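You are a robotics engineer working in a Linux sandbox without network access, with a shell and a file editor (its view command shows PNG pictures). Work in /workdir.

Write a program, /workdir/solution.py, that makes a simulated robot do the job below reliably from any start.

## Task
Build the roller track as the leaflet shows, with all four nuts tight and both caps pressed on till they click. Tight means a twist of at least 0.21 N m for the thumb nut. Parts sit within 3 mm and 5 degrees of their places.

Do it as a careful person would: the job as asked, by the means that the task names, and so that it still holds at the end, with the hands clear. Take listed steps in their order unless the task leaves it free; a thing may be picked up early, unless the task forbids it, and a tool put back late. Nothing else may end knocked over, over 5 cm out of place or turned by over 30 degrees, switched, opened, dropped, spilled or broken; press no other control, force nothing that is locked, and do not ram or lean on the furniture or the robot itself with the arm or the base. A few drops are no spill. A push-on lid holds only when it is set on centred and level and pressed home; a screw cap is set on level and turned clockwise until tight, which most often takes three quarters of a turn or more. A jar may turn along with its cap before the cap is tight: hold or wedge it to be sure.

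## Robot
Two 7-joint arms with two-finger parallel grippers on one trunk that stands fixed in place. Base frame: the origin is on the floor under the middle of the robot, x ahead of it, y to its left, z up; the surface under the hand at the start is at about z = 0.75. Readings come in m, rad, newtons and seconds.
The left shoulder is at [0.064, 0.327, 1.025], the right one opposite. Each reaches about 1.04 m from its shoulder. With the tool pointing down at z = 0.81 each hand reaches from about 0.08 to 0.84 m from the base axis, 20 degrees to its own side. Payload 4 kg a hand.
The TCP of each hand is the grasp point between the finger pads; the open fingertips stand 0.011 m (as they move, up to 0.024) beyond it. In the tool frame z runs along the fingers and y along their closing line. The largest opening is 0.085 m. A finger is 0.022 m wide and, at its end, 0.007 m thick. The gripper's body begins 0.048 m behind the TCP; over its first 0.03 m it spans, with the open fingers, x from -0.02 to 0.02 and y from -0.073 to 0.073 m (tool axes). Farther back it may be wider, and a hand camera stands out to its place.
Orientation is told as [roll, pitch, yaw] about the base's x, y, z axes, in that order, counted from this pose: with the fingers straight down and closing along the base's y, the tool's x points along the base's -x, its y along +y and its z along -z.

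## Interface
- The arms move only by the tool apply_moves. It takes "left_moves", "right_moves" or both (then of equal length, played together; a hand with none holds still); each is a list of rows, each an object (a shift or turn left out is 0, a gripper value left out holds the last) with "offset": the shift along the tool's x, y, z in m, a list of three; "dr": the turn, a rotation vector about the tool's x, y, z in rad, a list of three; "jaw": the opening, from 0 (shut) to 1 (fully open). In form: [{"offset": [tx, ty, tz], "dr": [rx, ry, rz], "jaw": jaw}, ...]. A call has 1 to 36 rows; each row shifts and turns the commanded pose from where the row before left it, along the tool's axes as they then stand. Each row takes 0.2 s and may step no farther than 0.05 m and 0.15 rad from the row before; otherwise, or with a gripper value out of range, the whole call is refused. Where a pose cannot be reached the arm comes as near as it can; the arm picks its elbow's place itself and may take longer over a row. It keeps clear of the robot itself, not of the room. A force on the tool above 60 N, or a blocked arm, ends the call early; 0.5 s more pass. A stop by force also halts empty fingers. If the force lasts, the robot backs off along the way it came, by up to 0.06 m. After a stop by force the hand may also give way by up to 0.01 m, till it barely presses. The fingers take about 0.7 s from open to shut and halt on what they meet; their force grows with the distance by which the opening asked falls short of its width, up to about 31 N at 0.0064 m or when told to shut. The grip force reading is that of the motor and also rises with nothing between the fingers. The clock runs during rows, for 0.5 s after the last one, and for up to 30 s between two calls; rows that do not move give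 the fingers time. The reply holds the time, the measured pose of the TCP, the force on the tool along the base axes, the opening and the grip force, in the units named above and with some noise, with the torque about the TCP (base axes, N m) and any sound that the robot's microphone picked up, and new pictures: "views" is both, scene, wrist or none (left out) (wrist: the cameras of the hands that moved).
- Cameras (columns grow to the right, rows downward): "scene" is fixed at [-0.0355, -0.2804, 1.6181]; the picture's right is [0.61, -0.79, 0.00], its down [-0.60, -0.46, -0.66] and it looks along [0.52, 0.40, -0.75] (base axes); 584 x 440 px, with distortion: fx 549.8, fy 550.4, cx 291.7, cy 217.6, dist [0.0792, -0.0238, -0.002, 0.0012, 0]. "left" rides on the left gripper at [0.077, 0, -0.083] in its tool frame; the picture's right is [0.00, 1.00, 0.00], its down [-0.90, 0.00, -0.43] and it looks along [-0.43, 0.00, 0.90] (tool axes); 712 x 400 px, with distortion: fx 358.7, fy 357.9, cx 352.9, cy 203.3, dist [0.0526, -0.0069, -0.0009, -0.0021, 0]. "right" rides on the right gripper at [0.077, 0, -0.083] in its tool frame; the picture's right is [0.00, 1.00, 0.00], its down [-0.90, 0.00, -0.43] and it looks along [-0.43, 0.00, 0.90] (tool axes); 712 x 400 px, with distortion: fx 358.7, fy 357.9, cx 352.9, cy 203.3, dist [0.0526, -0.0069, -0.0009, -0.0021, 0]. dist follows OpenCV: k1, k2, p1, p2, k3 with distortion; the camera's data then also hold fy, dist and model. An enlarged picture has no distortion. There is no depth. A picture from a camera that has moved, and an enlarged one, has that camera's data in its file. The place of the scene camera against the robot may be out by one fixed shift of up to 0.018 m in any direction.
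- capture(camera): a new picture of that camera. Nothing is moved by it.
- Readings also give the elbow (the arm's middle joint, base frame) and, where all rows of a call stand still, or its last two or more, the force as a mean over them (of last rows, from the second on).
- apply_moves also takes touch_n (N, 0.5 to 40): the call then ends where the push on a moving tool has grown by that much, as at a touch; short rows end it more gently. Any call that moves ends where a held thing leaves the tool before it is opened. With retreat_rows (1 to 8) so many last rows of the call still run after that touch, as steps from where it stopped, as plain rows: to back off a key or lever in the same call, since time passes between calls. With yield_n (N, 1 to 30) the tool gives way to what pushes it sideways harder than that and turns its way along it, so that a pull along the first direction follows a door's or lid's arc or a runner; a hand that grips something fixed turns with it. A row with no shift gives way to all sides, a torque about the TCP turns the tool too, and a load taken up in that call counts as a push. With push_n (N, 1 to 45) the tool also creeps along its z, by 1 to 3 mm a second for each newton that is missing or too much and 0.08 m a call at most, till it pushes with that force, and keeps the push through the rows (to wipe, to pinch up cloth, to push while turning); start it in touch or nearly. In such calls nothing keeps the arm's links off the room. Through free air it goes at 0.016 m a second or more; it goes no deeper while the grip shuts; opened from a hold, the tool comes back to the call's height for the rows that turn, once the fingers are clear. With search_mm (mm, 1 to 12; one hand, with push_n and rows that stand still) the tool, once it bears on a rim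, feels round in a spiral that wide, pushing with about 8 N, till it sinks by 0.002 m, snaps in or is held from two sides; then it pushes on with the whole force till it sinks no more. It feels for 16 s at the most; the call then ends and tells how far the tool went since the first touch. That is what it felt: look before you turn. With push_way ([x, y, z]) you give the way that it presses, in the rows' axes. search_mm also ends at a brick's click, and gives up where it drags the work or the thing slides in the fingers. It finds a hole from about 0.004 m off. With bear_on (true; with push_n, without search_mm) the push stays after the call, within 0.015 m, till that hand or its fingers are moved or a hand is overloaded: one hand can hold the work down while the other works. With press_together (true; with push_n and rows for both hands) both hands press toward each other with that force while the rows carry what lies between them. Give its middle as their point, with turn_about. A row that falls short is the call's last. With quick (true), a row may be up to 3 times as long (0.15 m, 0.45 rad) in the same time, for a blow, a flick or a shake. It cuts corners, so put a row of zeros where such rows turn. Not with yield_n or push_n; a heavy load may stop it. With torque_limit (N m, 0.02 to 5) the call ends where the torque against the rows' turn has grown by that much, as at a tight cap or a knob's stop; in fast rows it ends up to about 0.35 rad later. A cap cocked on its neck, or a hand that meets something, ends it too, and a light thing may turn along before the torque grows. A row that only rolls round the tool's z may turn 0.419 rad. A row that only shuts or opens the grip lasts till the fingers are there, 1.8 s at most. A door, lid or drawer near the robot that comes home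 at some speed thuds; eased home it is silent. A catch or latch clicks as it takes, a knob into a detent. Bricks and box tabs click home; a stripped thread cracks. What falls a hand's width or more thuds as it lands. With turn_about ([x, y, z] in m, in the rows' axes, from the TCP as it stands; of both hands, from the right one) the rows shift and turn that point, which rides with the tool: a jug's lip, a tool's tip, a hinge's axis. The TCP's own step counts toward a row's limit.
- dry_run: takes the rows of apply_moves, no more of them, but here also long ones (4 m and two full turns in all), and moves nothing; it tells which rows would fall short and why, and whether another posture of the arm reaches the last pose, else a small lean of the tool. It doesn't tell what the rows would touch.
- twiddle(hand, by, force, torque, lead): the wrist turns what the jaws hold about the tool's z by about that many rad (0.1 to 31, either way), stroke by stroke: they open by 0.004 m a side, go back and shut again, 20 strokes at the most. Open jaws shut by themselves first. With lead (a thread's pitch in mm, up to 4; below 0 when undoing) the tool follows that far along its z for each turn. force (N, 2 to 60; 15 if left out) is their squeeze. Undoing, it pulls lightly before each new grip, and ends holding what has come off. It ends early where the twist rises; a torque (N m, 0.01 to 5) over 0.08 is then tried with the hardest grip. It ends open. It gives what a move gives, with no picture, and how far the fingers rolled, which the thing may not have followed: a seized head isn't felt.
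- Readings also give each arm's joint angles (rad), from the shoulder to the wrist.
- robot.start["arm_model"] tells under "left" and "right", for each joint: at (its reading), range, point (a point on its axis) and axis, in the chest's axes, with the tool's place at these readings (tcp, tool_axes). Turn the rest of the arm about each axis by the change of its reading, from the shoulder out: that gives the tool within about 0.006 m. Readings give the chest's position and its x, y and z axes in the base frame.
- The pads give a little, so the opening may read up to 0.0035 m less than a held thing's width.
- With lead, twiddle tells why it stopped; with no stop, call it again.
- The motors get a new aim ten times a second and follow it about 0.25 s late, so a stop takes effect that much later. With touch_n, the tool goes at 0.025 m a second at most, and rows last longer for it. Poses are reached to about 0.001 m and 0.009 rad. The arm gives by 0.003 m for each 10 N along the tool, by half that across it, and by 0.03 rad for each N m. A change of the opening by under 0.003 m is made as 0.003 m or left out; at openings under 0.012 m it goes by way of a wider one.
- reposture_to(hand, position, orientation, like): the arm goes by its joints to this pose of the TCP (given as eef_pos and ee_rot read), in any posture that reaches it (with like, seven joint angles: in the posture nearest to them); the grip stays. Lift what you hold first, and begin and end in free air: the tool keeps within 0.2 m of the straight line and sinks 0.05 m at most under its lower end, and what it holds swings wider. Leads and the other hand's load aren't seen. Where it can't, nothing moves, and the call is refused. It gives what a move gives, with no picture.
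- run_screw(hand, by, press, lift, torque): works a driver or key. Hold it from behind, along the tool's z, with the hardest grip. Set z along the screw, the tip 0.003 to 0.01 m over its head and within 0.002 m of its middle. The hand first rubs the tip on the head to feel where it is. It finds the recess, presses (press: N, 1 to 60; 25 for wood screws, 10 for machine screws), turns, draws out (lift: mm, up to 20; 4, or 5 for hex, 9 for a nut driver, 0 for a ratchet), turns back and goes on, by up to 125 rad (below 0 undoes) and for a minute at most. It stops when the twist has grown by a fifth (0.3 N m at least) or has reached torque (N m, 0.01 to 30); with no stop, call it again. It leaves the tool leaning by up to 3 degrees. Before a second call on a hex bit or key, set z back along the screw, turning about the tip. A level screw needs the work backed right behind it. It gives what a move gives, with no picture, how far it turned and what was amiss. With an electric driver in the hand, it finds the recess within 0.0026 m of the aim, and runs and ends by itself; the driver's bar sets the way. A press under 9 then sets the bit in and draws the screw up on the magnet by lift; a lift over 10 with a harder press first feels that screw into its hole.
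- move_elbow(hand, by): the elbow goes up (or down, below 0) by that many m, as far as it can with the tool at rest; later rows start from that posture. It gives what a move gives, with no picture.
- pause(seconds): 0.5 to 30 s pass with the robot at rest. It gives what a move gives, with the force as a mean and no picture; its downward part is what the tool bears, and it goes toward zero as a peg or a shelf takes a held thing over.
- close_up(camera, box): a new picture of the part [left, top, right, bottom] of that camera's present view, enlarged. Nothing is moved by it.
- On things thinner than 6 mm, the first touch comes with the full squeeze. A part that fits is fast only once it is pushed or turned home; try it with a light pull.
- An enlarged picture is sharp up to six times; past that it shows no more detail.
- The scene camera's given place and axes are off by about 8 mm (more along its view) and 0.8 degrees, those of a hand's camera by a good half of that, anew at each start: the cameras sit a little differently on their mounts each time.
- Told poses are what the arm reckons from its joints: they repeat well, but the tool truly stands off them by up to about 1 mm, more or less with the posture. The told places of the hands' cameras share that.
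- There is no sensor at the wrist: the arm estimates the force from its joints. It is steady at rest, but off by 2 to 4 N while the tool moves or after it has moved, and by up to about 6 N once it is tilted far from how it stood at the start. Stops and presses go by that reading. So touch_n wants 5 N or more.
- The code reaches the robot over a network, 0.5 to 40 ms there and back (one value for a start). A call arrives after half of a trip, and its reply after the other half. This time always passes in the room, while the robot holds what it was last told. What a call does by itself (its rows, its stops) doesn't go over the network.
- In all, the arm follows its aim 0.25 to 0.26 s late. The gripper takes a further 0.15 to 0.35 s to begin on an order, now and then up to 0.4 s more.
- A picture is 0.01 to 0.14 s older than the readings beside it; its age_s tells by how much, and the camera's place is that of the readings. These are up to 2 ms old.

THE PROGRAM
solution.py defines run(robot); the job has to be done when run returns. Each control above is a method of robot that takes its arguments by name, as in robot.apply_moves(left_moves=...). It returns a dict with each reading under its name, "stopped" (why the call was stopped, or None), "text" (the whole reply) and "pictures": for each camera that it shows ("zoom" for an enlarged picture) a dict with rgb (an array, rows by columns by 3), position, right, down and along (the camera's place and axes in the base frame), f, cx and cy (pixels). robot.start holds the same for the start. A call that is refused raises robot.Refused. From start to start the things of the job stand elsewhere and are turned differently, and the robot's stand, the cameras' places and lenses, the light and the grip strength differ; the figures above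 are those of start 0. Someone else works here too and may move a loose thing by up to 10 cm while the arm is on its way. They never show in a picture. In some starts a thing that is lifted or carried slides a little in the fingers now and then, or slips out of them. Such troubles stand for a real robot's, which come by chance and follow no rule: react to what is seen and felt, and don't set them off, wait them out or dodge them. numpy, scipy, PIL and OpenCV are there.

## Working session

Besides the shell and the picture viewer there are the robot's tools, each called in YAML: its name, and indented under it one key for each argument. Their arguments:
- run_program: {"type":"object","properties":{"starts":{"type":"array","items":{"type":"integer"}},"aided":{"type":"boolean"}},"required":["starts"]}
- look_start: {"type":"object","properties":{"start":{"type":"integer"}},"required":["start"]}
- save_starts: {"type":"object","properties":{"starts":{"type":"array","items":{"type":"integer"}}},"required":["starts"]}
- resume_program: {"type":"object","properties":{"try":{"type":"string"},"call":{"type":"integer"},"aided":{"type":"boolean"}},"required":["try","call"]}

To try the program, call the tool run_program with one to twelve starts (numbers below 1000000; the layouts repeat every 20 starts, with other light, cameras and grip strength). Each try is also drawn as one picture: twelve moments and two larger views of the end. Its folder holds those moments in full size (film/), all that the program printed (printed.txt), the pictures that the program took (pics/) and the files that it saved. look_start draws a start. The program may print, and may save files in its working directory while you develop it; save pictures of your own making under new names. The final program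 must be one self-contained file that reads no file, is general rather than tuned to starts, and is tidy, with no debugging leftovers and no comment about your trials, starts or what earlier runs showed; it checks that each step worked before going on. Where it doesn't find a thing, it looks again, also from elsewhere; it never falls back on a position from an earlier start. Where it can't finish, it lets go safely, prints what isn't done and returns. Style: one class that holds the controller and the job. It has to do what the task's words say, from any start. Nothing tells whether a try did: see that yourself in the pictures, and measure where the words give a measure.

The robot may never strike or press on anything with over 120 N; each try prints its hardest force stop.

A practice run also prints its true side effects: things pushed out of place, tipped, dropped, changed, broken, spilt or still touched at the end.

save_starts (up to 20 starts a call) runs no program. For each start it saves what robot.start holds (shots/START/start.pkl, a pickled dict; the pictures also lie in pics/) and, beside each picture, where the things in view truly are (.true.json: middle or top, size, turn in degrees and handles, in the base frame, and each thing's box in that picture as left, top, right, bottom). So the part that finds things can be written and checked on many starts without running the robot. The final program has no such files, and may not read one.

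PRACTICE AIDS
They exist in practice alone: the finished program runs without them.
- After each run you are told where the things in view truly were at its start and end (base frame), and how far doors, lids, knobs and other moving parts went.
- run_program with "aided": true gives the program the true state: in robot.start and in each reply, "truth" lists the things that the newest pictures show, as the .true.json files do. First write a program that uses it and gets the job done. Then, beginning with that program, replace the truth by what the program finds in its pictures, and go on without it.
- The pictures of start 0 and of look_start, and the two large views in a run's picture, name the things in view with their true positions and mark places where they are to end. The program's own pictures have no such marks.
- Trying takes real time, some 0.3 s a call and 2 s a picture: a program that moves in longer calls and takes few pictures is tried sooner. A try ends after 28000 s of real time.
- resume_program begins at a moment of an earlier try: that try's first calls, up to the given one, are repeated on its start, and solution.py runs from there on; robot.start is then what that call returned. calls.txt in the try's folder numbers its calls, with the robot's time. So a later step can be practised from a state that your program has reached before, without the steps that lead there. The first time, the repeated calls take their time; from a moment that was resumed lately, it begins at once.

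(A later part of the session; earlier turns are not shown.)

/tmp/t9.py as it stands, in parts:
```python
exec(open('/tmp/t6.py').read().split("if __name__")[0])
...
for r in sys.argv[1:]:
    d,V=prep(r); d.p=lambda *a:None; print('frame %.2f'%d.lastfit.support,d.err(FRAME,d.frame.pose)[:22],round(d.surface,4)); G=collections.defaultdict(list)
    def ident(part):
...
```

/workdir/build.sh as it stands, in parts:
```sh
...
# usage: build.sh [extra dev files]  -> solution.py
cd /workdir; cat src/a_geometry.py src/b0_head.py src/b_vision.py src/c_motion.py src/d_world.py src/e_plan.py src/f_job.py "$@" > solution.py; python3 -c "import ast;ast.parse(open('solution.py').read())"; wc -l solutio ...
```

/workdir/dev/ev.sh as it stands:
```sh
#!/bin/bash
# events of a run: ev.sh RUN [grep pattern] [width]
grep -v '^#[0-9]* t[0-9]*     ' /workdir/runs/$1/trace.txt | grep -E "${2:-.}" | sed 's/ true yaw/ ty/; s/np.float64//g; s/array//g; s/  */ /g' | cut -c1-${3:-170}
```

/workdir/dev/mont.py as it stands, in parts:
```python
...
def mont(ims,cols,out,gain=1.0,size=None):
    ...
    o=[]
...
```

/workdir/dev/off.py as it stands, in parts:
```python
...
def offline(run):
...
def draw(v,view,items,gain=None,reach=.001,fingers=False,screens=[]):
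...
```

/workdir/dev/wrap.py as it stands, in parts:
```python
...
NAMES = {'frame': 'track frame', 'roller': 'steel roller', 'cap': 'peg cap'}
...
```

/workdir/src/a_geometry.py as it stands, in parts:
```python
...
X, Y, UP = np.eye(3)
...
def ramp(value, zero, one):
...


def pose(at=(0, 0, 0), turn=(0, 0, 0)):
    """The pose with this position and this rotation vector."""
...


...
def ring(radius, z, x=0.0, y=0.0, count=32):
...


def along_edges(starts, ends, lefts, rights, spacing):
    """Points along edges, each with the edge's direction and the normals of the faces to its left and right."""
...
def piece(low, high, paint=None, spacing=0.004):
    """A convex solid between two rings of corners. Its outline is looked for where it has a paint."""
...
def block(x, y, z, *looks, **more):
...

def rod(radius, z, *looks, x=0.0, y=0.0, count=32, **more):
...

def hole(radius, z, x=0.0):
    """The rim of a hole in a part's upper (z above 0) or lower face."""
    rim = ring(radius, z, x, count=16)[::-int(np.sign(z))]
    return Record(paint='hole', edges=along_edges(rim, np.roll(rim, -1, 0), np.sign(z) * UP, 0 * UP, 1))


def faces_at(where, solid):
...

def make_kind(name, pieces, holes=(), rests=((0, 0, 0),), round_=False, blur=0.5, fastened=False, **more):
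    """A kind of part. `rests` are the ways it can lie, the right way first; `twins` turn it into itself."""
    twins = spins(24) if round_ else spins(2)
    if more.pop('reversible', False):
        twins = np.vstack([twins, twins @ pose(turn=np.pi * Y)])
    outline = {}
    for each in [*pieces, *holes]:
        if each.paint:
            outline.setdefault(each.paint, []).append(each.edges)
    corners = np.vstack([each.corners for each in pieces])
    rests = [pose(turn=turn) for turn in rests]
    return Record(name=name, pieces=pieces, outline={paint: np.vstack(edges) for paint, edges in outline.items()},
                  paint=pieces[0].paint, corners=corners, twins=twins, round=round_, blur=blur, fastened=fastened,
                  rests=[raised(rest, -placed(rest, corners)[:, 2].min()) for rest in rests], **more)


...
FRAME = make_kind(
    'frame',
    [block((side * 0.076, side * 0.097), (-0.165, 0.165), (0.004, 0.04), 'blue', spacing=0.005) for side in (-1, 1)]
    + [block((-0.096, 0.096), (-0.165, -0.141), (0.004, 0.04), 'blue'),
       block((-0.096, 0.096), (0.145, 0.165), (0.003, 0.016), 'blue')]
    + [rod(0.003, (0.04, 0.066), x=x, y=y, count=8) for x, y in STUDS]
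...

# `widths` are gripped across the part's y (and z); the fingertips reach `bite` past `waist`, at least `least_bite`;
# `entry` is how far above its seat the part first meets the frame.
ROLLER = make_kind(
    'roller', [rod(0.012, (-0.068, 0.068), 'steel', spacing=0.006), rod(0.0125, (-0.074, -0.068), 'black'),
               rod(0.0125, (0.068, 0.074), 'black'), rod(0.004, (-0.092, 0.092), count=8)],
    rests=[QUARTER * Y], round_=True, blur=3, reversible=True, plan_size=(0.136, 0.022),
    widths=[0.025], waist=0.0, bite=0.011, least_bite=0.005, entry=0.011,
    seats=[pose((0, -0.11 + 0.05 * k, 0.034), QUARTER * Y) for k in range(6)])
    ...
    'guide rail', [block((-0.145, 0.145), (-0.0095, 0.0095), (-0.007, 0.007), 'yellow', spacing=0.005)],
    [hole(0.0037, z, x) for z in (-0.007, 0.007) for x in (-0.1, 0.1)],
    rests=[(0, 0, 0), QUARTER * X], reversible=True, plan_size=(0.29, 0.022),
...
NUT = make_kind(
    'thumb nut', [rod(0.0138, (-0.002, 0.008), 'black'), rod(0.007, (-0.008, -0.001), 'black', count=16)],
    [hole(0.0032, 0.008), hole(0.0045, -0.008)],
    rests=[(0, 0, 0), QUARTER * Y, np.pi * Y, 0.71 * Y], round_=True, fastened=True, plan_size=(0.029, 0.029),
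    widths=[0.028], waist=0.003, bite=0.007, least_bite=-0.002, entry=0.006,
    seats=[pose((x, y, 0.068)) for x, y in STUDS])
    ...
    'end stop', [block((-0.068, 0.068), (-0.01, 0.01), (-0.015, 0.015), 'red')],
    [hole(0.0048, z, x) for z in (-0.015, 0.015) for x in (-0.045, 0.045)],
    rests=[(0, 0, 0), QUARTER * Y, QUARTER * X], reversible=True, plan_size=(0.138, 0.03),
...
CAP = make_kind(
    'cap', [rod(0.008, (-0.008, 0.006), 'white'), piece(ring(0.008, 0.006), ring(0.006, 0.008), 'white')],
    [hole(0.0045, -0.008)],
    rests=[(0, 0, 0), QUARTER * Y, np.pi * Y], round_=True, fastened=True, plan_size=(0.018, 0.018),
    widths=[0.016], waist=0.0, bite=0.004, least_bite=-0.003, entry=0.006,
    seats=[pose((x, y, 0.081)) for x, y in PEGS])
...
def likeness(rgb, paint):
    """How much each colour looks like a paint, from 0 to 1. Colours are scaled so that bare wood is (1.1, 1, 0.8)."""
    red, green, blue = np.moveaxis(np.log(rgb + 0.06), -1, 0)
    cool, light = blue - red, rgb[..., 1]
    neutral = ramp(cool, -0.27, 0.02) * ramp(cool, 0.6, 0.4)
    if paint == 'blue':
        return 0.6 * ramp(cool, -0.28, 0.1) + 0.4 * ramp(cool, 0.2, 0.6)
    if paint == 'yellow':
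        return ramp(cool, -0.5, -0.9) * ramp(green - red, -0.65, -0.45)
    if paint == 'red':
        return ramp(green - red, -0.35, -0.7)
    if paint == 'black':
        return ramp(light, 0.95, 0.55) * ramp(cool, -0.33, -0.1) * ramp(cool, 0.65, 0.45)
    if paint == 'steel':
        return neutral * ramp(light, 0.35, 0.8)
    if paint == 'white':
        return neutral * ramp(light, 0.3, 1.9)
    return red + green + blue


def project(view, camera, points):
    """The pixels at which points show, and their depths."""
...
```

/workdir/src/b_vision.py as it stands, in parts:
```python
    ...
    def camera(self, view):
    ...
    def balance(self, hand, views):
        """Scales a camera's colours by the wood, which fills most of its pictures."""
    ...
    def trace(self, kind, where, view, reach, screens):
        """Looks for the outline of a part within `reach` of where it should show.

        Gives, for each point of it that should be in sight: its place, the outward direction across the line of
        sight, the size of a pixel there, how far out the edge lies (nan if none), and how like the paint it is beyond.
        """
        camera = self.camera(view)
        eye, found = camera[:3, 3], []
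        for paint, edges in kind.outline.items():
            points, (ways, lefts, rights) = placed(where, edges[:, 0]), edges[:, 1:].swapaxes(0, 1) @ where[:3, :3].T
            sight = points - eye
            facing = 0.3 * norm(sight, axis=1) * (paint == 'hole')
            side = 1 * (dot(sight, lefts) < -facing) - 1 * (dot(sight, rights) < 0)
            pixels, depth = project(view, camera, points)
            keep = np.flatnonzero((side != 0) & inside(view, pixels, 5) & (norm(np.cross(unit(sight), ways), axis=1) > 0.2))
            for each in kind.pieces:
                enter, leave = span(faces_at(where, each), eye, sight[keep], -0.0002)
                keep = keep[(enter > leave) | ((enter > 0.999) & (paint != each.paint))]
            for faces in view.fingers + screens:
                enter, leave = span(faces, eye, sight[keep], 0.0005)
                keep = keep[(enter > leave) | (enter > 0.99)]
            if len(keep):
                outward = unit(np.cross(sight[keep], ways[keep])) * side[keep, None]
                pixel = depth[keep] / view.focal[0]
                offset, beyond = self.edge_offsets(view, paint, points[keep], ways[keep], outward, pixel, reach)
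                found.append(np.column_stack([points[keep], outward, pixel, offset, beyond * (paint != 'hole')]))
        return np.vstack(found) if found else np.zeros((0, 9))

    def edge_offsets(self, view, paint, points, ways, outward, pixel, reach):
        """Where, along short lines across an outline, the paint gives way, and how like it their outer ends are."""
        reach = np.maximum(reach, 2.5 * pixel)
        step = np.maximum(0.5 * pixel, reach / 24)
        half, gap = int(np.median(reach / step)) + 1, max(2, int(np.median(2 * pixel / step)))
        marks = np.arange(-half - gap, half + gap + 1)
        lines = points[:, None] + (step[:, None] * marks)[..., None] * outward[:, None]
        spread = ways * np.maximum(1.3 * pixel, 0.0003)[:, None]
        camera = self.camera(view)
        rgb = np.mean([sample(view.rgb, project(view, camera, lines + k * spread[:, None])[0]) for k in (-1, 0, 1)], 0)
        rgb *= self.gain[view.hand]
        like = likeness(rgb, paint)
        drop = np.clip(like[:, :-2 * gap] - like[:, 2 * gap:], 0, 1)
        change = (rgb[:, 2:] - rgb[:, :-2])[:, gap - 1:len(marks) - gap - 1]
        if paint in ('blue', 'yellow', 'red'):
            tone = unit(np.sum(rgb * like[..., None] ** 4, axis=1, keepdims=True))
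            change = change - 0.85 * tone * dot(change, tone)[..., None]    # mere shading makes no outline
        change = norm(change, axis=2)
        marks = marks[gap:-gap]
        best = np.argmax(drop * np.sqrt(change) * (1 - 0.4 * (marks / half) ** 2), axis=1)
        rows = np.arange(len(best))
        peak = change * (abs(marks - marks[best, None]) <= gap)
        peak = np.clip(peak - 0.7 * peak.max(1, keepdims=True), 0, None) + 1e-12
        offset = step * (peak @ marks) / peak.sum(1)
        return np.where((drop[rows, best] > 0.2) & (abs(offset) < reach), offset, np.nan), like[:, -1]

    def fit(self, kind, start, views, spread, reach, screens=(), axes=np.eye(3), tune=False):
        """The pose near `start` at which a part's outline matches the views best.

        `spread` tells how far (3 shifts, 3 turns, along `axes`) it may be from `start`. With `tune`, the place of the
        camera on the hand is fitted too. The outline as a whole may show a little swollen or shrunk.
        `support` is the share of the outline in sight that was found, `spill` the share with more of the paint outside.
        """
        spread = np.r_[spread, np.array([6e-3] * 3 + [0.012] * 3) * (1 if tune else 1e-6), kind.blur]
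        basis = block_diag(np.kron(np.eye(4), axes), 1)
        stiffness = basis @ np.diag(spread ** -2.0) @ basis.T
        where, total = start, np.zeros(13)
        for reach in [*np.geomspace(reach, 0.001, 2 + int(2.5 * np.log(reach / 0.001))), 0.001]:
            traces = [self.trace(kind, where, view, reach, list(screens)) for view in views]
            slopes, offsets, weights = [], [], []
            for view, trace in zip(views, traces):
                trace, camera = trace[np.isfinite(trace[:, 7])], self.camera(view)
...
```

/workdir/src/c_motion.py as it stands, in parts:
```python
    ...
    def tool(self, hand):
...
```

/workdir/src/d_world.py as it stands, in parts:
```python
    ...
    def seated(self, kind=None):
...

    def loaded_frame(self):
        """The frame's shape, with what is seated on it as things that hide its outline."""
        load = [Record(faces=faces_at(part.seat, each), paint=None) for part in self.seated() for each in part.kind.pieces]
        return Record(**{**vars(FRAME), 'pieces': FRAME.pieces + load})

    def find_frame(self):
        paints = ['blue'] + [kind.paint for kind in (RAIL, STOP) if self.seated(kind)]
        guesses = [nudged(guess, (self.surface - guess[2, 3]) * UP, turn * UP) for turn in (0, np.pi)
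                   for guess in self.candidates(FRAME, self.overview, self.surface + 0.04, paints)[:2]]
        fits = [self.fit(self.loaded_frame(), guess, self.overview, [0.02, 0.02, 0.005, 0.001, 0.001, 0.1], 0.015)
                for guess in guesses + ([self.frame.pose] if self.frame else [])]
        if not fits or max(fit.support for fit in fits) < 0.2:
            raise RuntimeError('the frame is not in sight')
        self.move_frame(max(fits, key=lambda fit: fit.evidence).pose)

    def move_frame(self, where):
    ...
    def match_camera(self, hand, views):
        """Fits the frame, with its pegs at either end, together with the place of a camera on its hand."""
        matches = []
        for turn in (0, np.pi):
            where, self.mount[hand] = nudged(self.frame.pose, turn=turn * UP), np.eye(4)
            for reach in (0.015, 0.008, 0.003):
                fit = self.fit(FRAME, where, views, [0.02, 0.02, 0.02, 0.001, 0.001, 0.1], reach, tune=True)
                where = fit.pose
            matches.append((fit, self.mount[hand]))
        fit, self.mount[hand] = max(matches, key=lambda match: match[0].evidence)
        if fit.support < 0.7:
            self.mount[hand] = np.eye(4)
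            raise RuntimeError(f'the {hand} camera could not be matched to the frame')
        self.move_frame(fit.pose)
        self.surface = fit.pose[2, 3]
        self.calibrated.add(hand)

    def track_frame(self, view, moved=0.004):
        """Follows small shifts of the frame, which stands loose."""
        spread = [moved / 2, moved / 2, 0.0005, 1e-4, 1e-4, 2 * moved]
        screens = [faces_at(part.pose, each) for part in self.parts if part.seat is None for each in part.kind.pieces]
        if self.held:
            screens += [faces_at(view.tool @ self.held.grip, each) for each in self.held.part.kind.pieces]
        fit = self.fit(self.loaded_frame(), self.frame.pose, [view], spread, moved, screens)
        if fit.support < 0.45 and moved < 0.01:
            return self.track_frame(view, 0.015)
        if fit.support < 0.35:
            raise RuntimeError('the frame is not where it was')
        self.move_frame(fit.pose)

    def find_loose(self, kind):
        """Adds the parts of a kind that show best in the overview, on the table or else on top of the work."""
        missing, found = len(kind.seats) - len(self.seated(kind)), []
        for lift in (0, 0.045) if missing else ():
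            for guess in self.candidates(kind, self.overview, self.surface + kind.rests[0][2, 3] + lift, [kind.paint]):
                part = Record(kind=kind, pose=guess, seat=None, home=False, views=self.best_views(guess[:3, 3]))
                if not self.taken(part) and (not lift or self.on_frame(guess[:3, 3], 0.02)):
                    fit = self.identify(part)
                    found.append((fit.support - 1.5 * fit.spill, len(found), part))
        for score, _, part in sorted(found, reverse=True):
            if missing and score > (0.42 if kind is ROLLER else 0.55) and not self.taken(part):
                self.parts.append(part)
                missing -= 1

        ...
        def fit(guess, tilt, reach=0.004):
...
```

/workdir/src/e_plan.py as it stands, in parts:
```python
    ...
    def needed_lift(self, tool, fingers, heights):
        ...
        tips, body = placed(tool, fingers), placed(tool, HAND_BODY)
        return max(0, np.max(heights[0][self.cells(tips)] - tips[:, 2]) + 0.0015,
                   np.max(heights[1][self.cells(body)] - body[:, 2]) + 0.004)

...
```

```bash
cd /workdir && cat > dev/calls.sh <<'EOF'
#!/bin/bash
# calls.sh RUN first last [width]
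awk -v a=$2 -v b=$3 '{n=substr($1,2)+0; if(n>=a&&n<=b)print}' /workdir/runs/$1/trace.txt | sed -E 's/  */ /g; s/ true yaw.*//; s/array//g; s/Mz [-0-9.]* //' | cut -c1-${4:-230}
EOF
chmod +x dev/calls.sh; dev/calls.sh 010_start8 241 254 | grep apply; echo; dev/ev.sh 010_start3 'plan|inhand|track|TROUBLE' 140 | head -14;  grep -n TROUBLE runs/010_start3/trace.txt runs/010_start19/trace.txt
```

```text
#241 t320 apply r [0.5931 0.1389 0.8983] [-0. -0.16 -0.26] F [0.8, -1.7, 0.2] w 0.0272 q [ 0.6 1.2 -0.8 0.5 0.8 1.5 1.9] 
#242 t321 apply r [0.5937 0.1387 0.8631] [ 0. -0.17 -0.26] F [0.4, -1.9, 1.2] w 0.0272 q [ 0.6 1.2 -0.7 0.6 0.8 1.4 1.8] 
#245 t323 apply r [0.5934 0.1404 0.8497] [-0. -0.16 -0.27] F [0.8, -0.7, 1.8] w 0.0272 q [ 0.6 1.2 -0.7 0.6 0.8 1.4 1.8] stopped in row 7 (right hand): the force on the tool changed by as much as was asked; the commanded pose now 
#246 t324 apply r [0.5942 0.1398 0.8618] [-0. -0.16 -0.26] F [1.0, -0.9, 1.0] w 0.0272 q [ 0.6 1.2 -0.7 0.6 0.8 1.4 1.9] 
#249 t326 apply r [0.5946 0.1392 0.8511] [ 0. -0.17 -0.26] F [0.4, -1.5, 2.6] w 0.0272 q [ 0.6 1.2 -0.7 0.7 0.8 1.4 1.8] stopped in row 6 (right hand): the force on the tool changed by as much as was asked; the commanded pose now 
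#250 t326 apply r [0.5941 0.1393 0.8609] [-0. -0.17 -0.27] F [1.0, -2.0, 1.2] w 0.0272 q [ 0.6 1.2 -0.7 0.6 0.8 1.4 1.8] 
#253 t328 apply r [0.5941 0.1401 0.8511] [ 0. -0.18 -0.26] F [0.6, -1.9, 2.0] w 0.0272 q [ 0.6 1.2 -0.7 0.6 0.8 1.4 1.8] stopped in row 6 (right hand): the force on the tool changed by as much as was asked; the commanded pose now 
#254 t330 apply r [0.5942 0.1392 0.8622] [ 0. -0.18 -0.27] F [0.0, -2.0, 1.3] w 0.0272 q [ 0.6 1.2 -0.7 0.6 0.8 1.4 1.8] 

#41 t57 plan roller {} 0.0s ('left', 0.33, 'pick', ([-90., 0., -0.]), 'place', ([180., -15., 0.]), 'grip', ([ 0. , -0. , 12.6]))
#44 t75 plan roller {} 0.0s ('left', 0.26, 'pick', ([-90., -0., 0.]), 'place', ([180., -15., 0.]), 'grip', ([ 0. , -0. , 12.6]))
#51 t85 inhand sup 0.71 [0.2 1. 2.8] [-0. 13. 0.] roller [ 0.6621 -0.0352 0.8087] z[-1. -0. -0.01] x[ 0.013 -0.259] err [ 0.1 -2.2 -3.3] ty 
#52 t85 track sup 0.88 [-0.6 -2.1 0.1] yaw -5.0 err [ 1.1 -1.3 -3.4] ty -90.0 tilt 0
#57 t91 track sup 0.89 [-0.6 0.6 0.4] yaw -3.9 err [ 0.5 -0.7 -2.9] ty -90.0 tilt 0
#58 t91 plan roller {} 0.0s ('left', 0.18, 'pick', ([-90., 0., -0.]), 'place', ([180., -0., 0.]), 'grip', ([-0. , 0. , 12.6]))
#61 t96 plan roller {} 0.0s ('left', 0.06, 'pick', ([-90., -0., 0.]), 'place', ([180., -0., 0.]), 'grip', ([-0. , -0. , 12.6]))
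#68 t106 inhand sup 0.71 [0.5 0.2 0.4] [ 0. -12. 4.] roller [0.662 0.0148 0.8106] z[-1. 0. 0.01] x[-0.014 0.003] err [ 1. -0.2 -0.4] ty -120
#69 t106 track sup 0.63 [-0.4 0.3 0. ] yaw -2.3 err [ 0.2 -0.4 -2.9] ty -90.0 tilt 0
#72 t109 inhand sup 0.72 [-0.9 0.1 -1.9] [ 0. -27. -1.] roller [0.6585 0.0147 0.8126] z[-1. -0. 0.02] x[-0.024 0.002] err [-0.5 -0.3 0.6] ty
#73 t109 track sup 0.62 [ 1.2 -0.1 0.3] yaw -1.2 err [ 1.4 -0.6 -2.6] ty -90.0 tilt 0
#76 t113 inhand sup 0.76 [ 1. -0.3 0.2] [ -0. -10. 1.] roller [0.6615 0.0148 0.8115] z[-1. 0.01 0.01] x[-0.006 0. ] err [ 0.5 -0.2 0.5] ty -
#77 t113 track sup 0.68 [ 0.4 -0.2 0.1] yaw -2.1 err [ 1.8 -0.8 -2.5] ty -90.0 tilt 0
#80 t116 inhand sup 0.69 [-1.5 0.6 4.9] [ -1. -83. 10.] roller [0.6603 0.0128 0.8067] z[-1. 0.01 0.07] x[-0.074 -0. ] err [-0.7 -0.2 -4.3] t
runs/010_start3/trace.txt:74:#82 t118 TROUBLE the roller does not go into its seat
runs/010_start3/trace.txt:122:#134 t200 TROUBLE the roller does not go into its seat
runs/010_start3/trace.txt:227:#237 t331 TROUBLE the roller does not go into its seat
runs/010_start19/trace.txt:120:#124 t169 TROUBLE the roller does not go into its seat
runs/010_start19/trace.txt:206:#210 t294 TROUBLE the roller does not go into its seat
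runs/010_start19/trace.txt:272:#276 t401 TROUBLE the fingers met something above the guide rail
```

```bash
cd /workdir && dev/ev.sh 010_start3 'calib|survey' 140 | head -3; dev/calls.sh 010_start3 70 79 200 | grep apply; dev/calls.sh 010_start19 271 277 200; grep -m1 'the commanded pose now' runs/010_start8/trace.txt | sed 's/.*stopped/stopped/'
cat > /tmp/t10.py <<'EOF'
exec(open('/workdir/dev/off.py').read())
ims=[]
for r,ns in (('010_start8',(50,141,243,244,415,368)),('010_start3',(68,69,80))):
    d,V=offline(r)
    for n in ns:
        v=[v for v in V if v.n==n][0]; d.gain[v.hand]=1; ims.append(draw(d,v,[]))
mont(ims,3,'/tmp/a.png',size=(600,336))
EOF
python3 /tmp/t10.py
```

```text
#23 t28 calib right [ 0.8 -5.5 -1.8] [-9.5 -2.7 8.2] sup 0.67 frame [0.6608 0.076 0.7564] z[0. 0. 1.] x[1. 0.] err [ 0.8 1. -1.1] ty -90.0 t
#41 t57 calib left [-1.7 0.7 4.1] [ 3.2 -0.3 8.2] sup 0.69 frame [0.6605 0.0749 0.7557] z[0. 0. 1.] x[ 1. -0.004] err [ 0.5 -0.1 -1.8] ty -9
#41 t57 survey frame [0.6617 0.0758 0.754 ] z[0. 0. 1.] x[ 1. -0.002] err [ 1.7 0.8 -3.5] ty -90.0 tilt 0 [('rolle', [0.66, 0.66, 0.66, 0.64
#70 t108 apply l [0.6595 0.0144 0.8045] [0. 0.02 3.14] F [-0.4, -0.8, 0.6] w 0.0243 q [ 0.4 1.1 -0.3 0.8 0.3 1.2 -0.6] stopped in row 7 (left hand): the force on the tool changed by as much as was ask
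#71 t109 apply l [0.6592 0.0149 0.8235] [-0. 0.02 -3.14] F [-0.6, 0.3, -1.4] w 0.0243 q [ 0.4 1.1 -0.3 0.8 0.3 1.3 -0.6] 
#74 t112 apply l [0.6618 0.0143 0.8043] [0. 0.04 3.14] F [-2.0, 0.0, 2.9] w 0.0243 q [ 0.4 1.1 -0.3 0.8 0.3 1.2 -0.6] stopped in row 8 (left hand): the force on the tool changed by as much as was aske
#75 t113 apply l [0.6609 0.0148 0.8225] [0. 0.05 3.14] F [0.0, -0.6, 0.1] w 0.0243 q [ 0.4 1.1 -0.3 0.8 0.3 1.2 -0.6] 
#78 t115 apply l [0.6618 0.0148 0.8044] [ 0. 0.05 -3.14] F [0.2, 0.4, 1.5] w 0.0243 q [ 0.4 1.1 -0.3 0.8 0.3 1.2 -0.6] stopped in row 7 (left hand): the force on the tool changed by as much as was ask
#79 t116 apply l [0.6607 0.0134 0.8227] [ 0. 0.06 -3.14] F [-0.8, -0.5, -0.1] w 0.0243 q [ 0.4 1.1 -0.3 0.8 0.3 1.2 -0.6] 
#271 t395 track sup 0.39 [ 0.2 16.9 0.2] yaw -0.8 err [-0.1 15.9 0.3]
#271 t395 track sup 0.39 [ 0.2 16.9 0.2] yaw -0.8 err [-0.1 15.9 0.3]
#272 t395 confirm sup 0.72 [ 0.3 -0.5 -0.4] guide rail [0.5252 0.1055 0.8043] z[0. 0.01 1. ] x[0.006 1. ] err [ 0.2 15.5 -0.7]
#272 t395 plan guide rail {} 0.0s ('left', 0.07, 'pick', ([90., 0., -0.]), 'place', ([90., 0., -0.]), 'grip', ([-0. , -0. , 19.4]))
#273 t396 apply l [0.5243 0.1062 0.9021] [-0. 0. 1.57] F [0.3, 0.4, -0.9] w 0.0492 q [ 0.1 0.7 -0.7 1.5 0.5 1.1 0.8] 
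#274 t397 apply l [0.5247 0.1056 0.8837] [-0. 0. 1.57] F [0.7, 0.6, -0.6] w 0.0492 q [ 0.1 0.7 -0.6 1.5 0.5 1.1 0.7] 
#275 t398 apply l [0.5253 0.1061 0.8522] [ 0. -0. 1.57] F [0.5, 0.9, 0.6] w 0.0304 q [ 0.1 0.8 -0.6 1.5 0.5 1. 0.7] 
#276 t401 apply l [0.5252 0.1061 0.8284] [ 0. -0. 1.57] F [-0.9, 0.1, 0.2] w 0.0304 q [ 0.1 0.8 -0.6 1.5 0.5 1. 0.7] stopped in row 6 (left hand): the force on the tool changed by as much as was asked
#276 t401 TROUBLE the fingers met something above the guide rail
#277 t402 apply l [0.525 0.1061 0.8283] [ 0. -0. 1.57] F [-1.3, 0.1, -0.1] w 0.0413 q [ 0.1 0.8 -0.6 1.5 0.5 1. 0.7] 
stopped in row 7 (left hand): the force on the tool changed by as much as was asked; the commanded pose now lies on the row's line, as far along as the tool got
```

View /tmp/a.png

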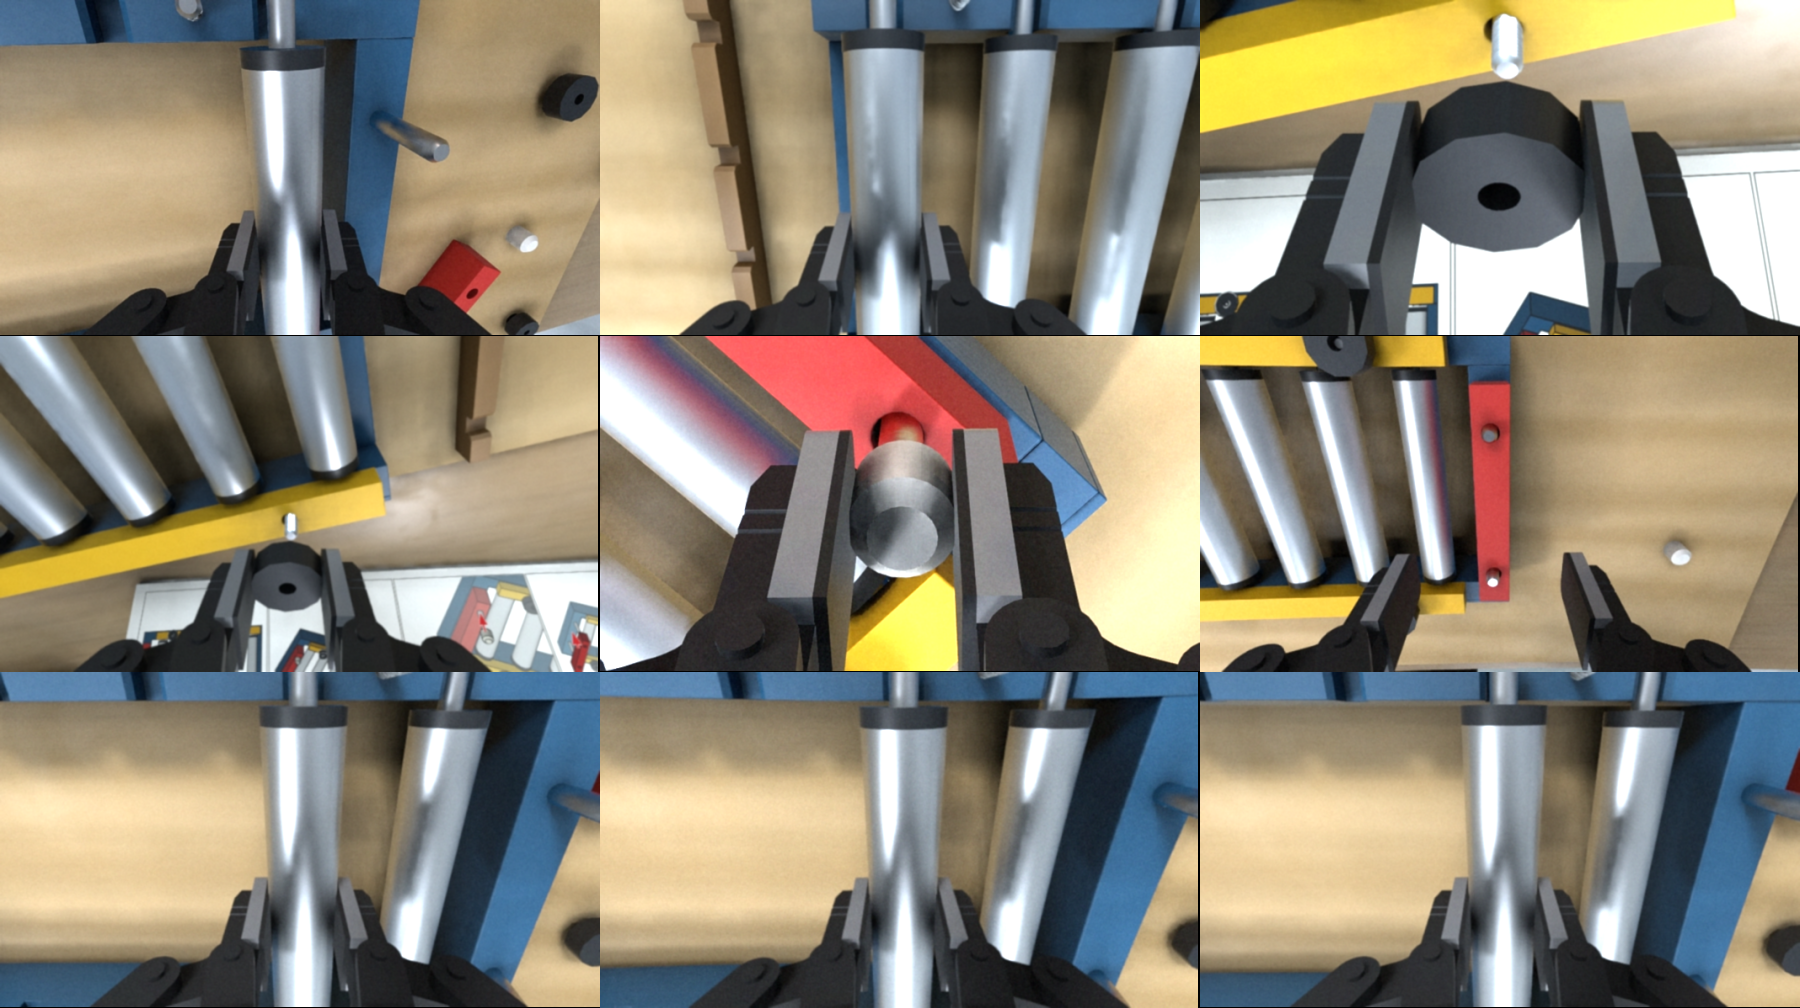

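```bash
cd /workdir && cat >> dev/off.py <<'EOF'
def prep(r):
    d,V=offline(r); p=d.p; d.p=lambda *a:None; V0=[v for v in V if not v.zoom]
    for W in (V0[:8],V0[8:16]):
        h=W[0].hand; d.balance(h,W[:4]); d.overview=W[:4]; d.find_frame(); d.match_camera(h,W)
    d.overview=V0[:4]+V0[8:12]; d.find_frame(); d.p=p; return d,V,{v.n:v for v in V}
def truth(v,kind,near):
    ts=[t for t in v.truth if t['name']==NAMES.get(kind.name,kind.name)]; return min(ts,key=lambda t:norm(np.array(t['centre'])-near))
def crop(d,v,items,point,half,size=420,pts=None):
    im=draw(d,v,[]); cam=d.camera(v); u,z=project(v,cam,point); h=int(half*v.focal[0]/z); s=size/(2*h)
    c=cv2.resize(cv2.getRectSubPix(im,(2*h,2*h),(float(u[0]),float(u[1]))),(size,size),interpolation=cv2.INTER_CUBIC)
    for k,T in items:
        for t in d.trace(k,T,v,.001,[]):
            w=(project(v,cam,t[:3])[0]-u+h)*s; cv2.circle(c,(int(w[0]),int(w[1])),2,(0,255,0) if abs(t[7])<.0004 else (0,0,255),-1)
    return c
EOF
cat > /tmp/t10.py <<'EOF'
exec(open('/workdir/dev/off.py').read())
d,V,N=prep('010_start8'); ims=[]
for k,n in ((NUT,185),(NUT,192),(NUT,243),(NUT,199),(NUT,316),(CAP,408),(CAP,415)):
    v=N[n]; t=truth(v,k,v.tool[:3,3]); f=d.fit(k,pose(np.array(t['centre'])-[0,.001,.001]),[v],[.002,.002,.0003,1e-4,1e-4,1e-4],.002)
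    ims.append(crop(d,v,[(k,f.pose)],f.pose[:3,3],.022 if k is NUT else .014,450))
mont(ims,4,'/tmp/a.png')
EOF
python3 /tmp/t10.py
```

```text
(no output)
```

View /tmp/a.png

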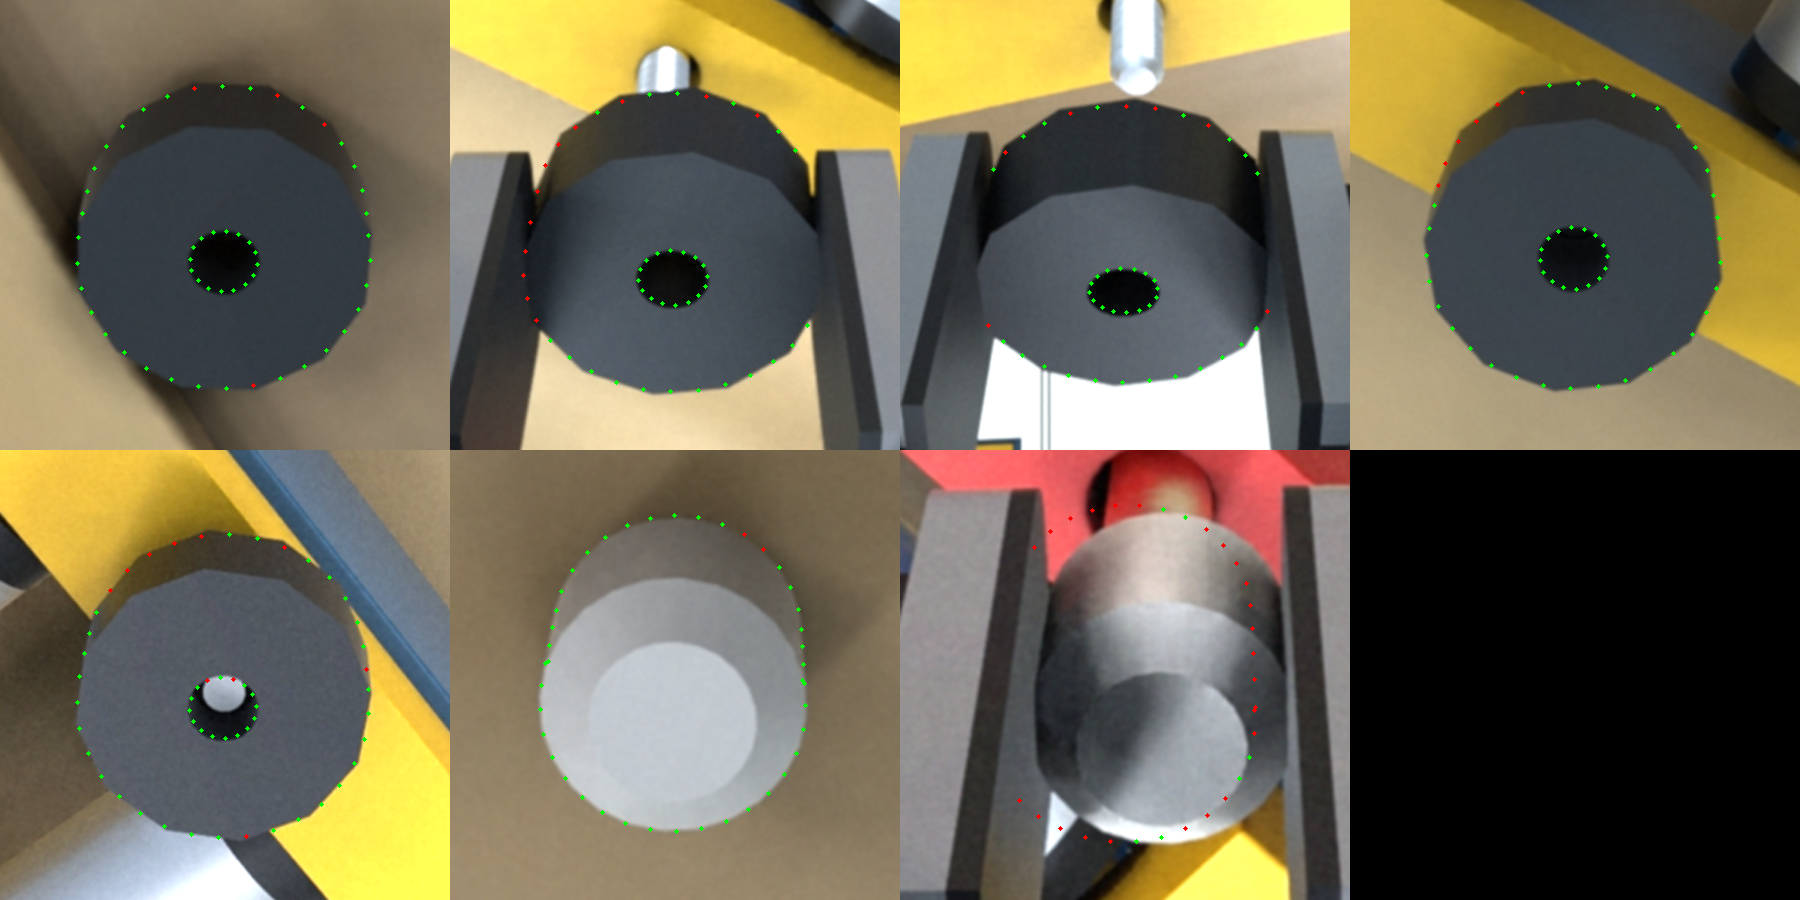

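```bash
cd /workdir && grep -o 'heard[^|]*' runs/010_start*/trace.txt | sort | uniq -c; dev/calls.sh 010_start8 308 350 | grep -B1 twidd | sed -E 's/ q \[[^]]*\]//' | cut -c1-175 | grep -v '^--'; grep -E 'twidd' runs/010_start8/trace.txt | grep -o 'stopped.*' | sort | uniq -c
```

```text
#308 t403 apply l [ 0.4249 -0.0609 0.8453] [-0. -0. 0.52] F [-0.8, -1.6, 3.1] w 0.0444 
#309 t465 twidd l [ 0.4246 -0.0605 0.8456] [ 0.01 -0. -1.22] F [-0.9, 1.1, 0.0] w 0.0416 fingers rolled: 14.312 | strokes: 6
#310 t524 twidd l [ 0.4241 -0.0599 0.8455] [ 0. -0. -1.05] F [0.3, -0.4, 1.2] w 0.0416 fingers rolled: 12.392 | strokes: 5
#311 t591 twidd l [ 0.4238 -0.0607 0.8452] [-0.01 0. 0.93] F [1.4, 0.2, 1.2] w 0.0416 fingers rolled: 11.449 | strokes: 6 | stopped: the twist at the wrist rose to the torque 
#320 t599 apply l [0.4238 0.1393 0.845 ] [-0. 0. 0.78] F [0.2, 0.0, 1.5] w 0.0448 
#321 t660 twidd l [0.424 0.1394 0.8435] [ 0. 0.01 -1.13] F [-0.5, 0.3, 1.1] w 0.0408 fingers rolled: 14.486 | strokes: 6
#322 t732 twidd l [0.4249 0.1389 0.8418] [-0.01 -0.01 -1.14] F [-0.1, 0.3, -0.1] w 0.0408 fingers rolled: 15.708 | strokes: 6
#323 t784 twidd l [0.4246 0.1391 0.8424] [0.01 0. 1.34] F [0.4, 1.2, 0.1] w 0.0408 fingers rolled: 7.854 | strokes: 5 | stopped: the twist at the wrist rose to the torque aske
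#332 t792 apply l [ 0.5933 -0.0602 0.8428] [0. 0. 0.79] F [-0.8, 1.1, 1.5] w 0.0448 
#333 t853 twidd l [ 0.5941 -0.0604 0.844 ] [-0. 0. -0.62] F [-0.3, 0.2, 0.0] w 0.0408 fingers rolled: 13.963 | strokes: 5
#334 t927 twidd l [ 0.5941 -0.0606 0.8433] [-0. 0.01 -0.45] F [1.0, 0.5, 3.1] w 0.0408 fingers rolled: 15.533 | strokes: 6
#335 t980 twidd l [ 0.5946 -0.0609 0.8435] [0.01 0. 1.48] F [0.1, 2.4, 0.3] w 0.0408 fingers rolled: 8.308 | strokes: 5 | stopped: the twist at the wrist rose to the torque as
#344 t988 apply l [0.594 0.1381 0.8441] [0. 0. 0.79] F [0.3, 0.3, 2.2] w 0.0448 
#345 t1049 twidd l [0.5943 0.1393 0.8443] [-0.01 0. -0.61] F [1.1, 1.3, 1.9] w 0.0396 fingers rolled: 13.963 | strokes: 5
#346 t1108 twidd l [0.5952 0.1391 0.8435] [-0.01 0. -0.44] F [-1.7, 0.4, 1.9] w 0.0408 fingers rolled: 12.392 | strokes: 5
#347 t1176 twidd l [0.5945 0.1393 0.8449] [0.01 0.01 1.41] F [0.1, 0.0, 3.5] w 0.0408 fingers rolled: 11.449 | strokes: 6 | stopped: the twist at the wrist rose to the torque 
      4 stopped: the twist at the wrist rose to the torque asked for
```

```bash
cd /workdir && python3 - <<'EOF'
def sub(p,*pairs):
    s=open(p).read()
    for a,b in pairs:
        assert a in s,(p,a); s=s.replace(a,b)
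    open(p,'w').write(s)
sub('src/a_geometry.py',
('''def hole(radius, z, x=0.0):
    """The rim of a hole in a part's upper (z above 0) or lower face."""
    rim = ring(radius, z, x, count=16)[::-int(np.sign(z))]
    return Record(paint='hole', edges=along_edges(rim, np.roll(rim, -1, 0), np.sign(z) * UP, 0 * UP, 1))''',
'''def rim(radius, z, x=0.0):
    """The edge of a hole or a bevel on a part's upper (z above 0) or lower side. It shows as a step in brightness."""
    corners = ring(radius / np.cos(np.pi / 16), z, x, count=16)
    return Record(paint='rim', edges=along_edges(corners, np.roll(corners, -1, 0), np.sign(z) * UP, 0 * UP, 1))'''),
("pieces, holes=(),","pieces, rims=(),"),("[*pieces, *holes]","[*pieces, *rims]"),
("[hole(0.0037, z, x)","[rim(0.0036, z, x)"),("[hole(0.0032, 0.008), hole(0.0045, -0.008)]","[rim(0.0032, 0.008), rim(0.0032, -0.008)]"),("[hole(0.0048, z, x)","[rim(0.0047, z, x)"),
("rod(0.0138, (-0.002","rod(0.0139, (-0.002"),
("""[rod(0.008, (-0.008, 0.006), 'white'), piece(ring(0.008, 0.006), ring(0.006, 0.008), 'white')],
    [hole(0.0045, -0.008)],""","""[rod(0.008, (-0.008, 0.005), 'steel'), piece(ring(0.008, 0.005), ring(0.005, 0.008), 'steel')],
    [rim(0.005, 0.008), rim(0.008, 0.005), rim(0.0043, -0.008)],"""),
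("rod(0.012, (-0.068, 0.068), 'steel', spacing=0.006)","rod(0.012, (-0.068, 0.068))"),
("round_=True, blur=3, reversible=True,","round_=True, reversible=True, paint='steel',"),
("round_=False, blur=0.5, fastened=False, **more):","round_=False, reversible=False, paint=None,\n              fastened=False, **more):"),
("if more.pop('reversible', False):","if reversible:"),
("paint=pieces[0].paint,","paint=paint or pieces[0].paint,"),(" blur=blur,",""),
("""    if paint == 'steel':
        return neutral * ramp(light, 0.35, 0.8)
    if paint == 'white':
        return neutral * ramp(light, 0.3, 1.9)
""","""    if paint == 'steel':
        return neutral * ramp(light, 0.3, 1.2)
"""),
)
sub('src/b_vision.py',
("(paint == 'hole')","(paint == 'rim')"),("(paint != 'hole')","(paint != 'rim')"),
("drop = np.clip(like[:, :-2 * gap] - like[:, 2 * gap:], 0, 1)","drop = like[:, :-2 * gap] - like[:, 2 * gap:]\n        drop = np.clip(abs(drop) if paint == 'rim' else drop, 0, 1)"),
("kind.blur]","0.5]"),
)
s=open('src/d_world.py').read()
a=s.index('    def loaded_frame'); b=s.index('    def find_frame')
s=s[:a]+'''    def loaded_frame(self):
        """The frame's shape, with what is seated on it and the shade under its rollers as things that hide its outline."""
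        load = [faces_at(part.seat, each) for part in self.seated() for each in part.kind.pieces]
        load += [faces_at(pose(part.seat[:3, 3] * Y), SHADE) for part in self.seated(ROLLER)]
        return Record(**{**vars(FRAME), 'pieces': FRAME.pieces + [Record(faces=faces, paint=None) for faces in load]})

'''+s[b:]
a=s.index('    def track_frame'); b=s.index('    def find_loose')
s=s[:a]+'''    def track_frame(self, view):
        """Follows small shifts of the frame, which stands loose, where a view shows enough of it."""
        screens = [faces_at(part.pose, each) for part in self.parts if part.seat is None for each in part.kind.pieces]
        if self.held:
            screens += [faces_at(view.tool @ self.held.grip, each) for each in self.held.part.kind.pieces]
        for moved, needed in ((0.004, 0.55), (0.015, 0.8)):
            spread = [moved / 2, moved / 2, 1e-5, 1e-5, 1e-5, 2 * moved]
            fit = self.fit(self.loaded_frame(), self.frame.pose, [view], spread, moved, screens)
            if fit.support > needed:
                return self.move_frame(fit.pose)
        if fit.support < 0.25 and fit.evidence < -25:
            raise RuntimeError('the frame is not where it was')

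'''+s[b:]
open('src/d_world.py','w').write(s)
sub('src/d_world.py',
("""        fits = [self.fit(self.loaded_frame(), guess, self.overview, [0.02, 0.02, 0.005, 0.001, 0.001, 0.1], 0.015)
""","""        spread = [0.02, 0.02, 1e-5 if self.calibrated else 0.01, 1e-5, 1e-5, 0.1]
        fits = [self.fit(self.loaded_frame(), guess, self.overview, spread, 0.015)
"""),
("""        matches = []
""","""        matches, spread = [], [0.02, 0.02, 1e-5 if self.calibrated else 0.02, 0.001, 0.001, 0.1]
"""),
("views, [0.02, 0.02, 0.02, 0.001, 0.001, 0.1], reach, tune=True)","views, spread, reach, tune=True)"),
("(0.42 if kind is ROLLER else 0.55)","0.55"),
)
sub('src/a_geometry.py',("\n# `widths` are","SHADE = block((-0.078, 0.078), (-0.036, 0.036), (0, 0.03))\n\n# `widths` are"))
sub('src/e_plan.py',("tips[:, 2]) + 0.0015","tips[:, 2]) + 0.0025"))
EOF
sed -i '1s/.*/exec(open("\/workdir\/dev\/off.py").read())/; s/d,V=prep(r);/d,V,N=prep(r);/' /tmp/t9.py
time python3 /tmp/t9.py 009_start17 009_start11 010_start3 010_start19 | grep -vE 'guide|end st'
```

```text
frame 0.82 err [-1.1 -1.5 -2.3] t 0.7552
start17 roller true [0.64 0.64 0.62 0.62 0.61 0.61] n 6 false [0.27 0.19] maxerr [2.4 1.9 2.8] zz 
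start17 thumb  true [0.94 0.9  0.82 0.68] n 4 false [0.51 0.46] maxerr [0.9 2.4 3.6] zz [1. 1. 1. 1.]
start17 cap true [0.81 0.8 ] n 2 false [0.5  0.48] maxerr [0.7 1.4 2.5] zz [1. 1.]
frame 0.93 err [-0.3 -0.   0.1] t 0.7576
start11 roller true [0.68 0.68 0.66 0.65 0.64 0.62] n 6 false [0.28 0.19] maxerr [1.2 0.6 2.3] zz 
start11 thumb  true [0.95 0.91 0.88 0.81] n 4 false [0.61 0.35] maxerr [0.6 0.8 1.3] zz [1. 1. 1. 1.]
start11 cap true [0.8  0.74] n 2 false [0.55 0.49] maxerr [0.7 0.7 1.2] zz [1. 1.]
frame 0.85 err [ 0.5  0.7 -1.1] t 0.7564
start3 roller true [0.64 0.63 0.61 0.6  0.6  0.6 ] n 6 false [0.19 0.07] maxerr [5.8 1.1 5.9] zz 
start3 thumb  true [0.92 0.92 0.9  0.64] n 4 false [0.47 0.3 ] maxerr [1.8 0.8 3.3] zz [1. 1. 1. 1.]
start3 cap true [0.86 0.79] n 2 false [-0.05 -0.11] maxerr [2.4 1.2 2.7] zz [1. 1.]
frame 0.93 err [ 0.4 -0.9 -0.3] t 0.7572
start19 roller true [0.66 0.63 0.63 0.62 0.61 0.54] n 5 false [0.15 0.  ] maxerr [4.9 0.8 2.8] zz 
start19 thumb  true [0.96 0.94 0.93 0.77] n 4 false [0.33 0.11] maxerr [2. 1. 2.] zz [1. 1. 1. 1.]
start19 cap true [0.87 0.83] n 2 false [ 0.34 -0.6 ] maxerr [1.  1.1 3.7] zz [1. 1.]
real	1m1.206s
user	1m0.762s
sys	0m1.020s
```

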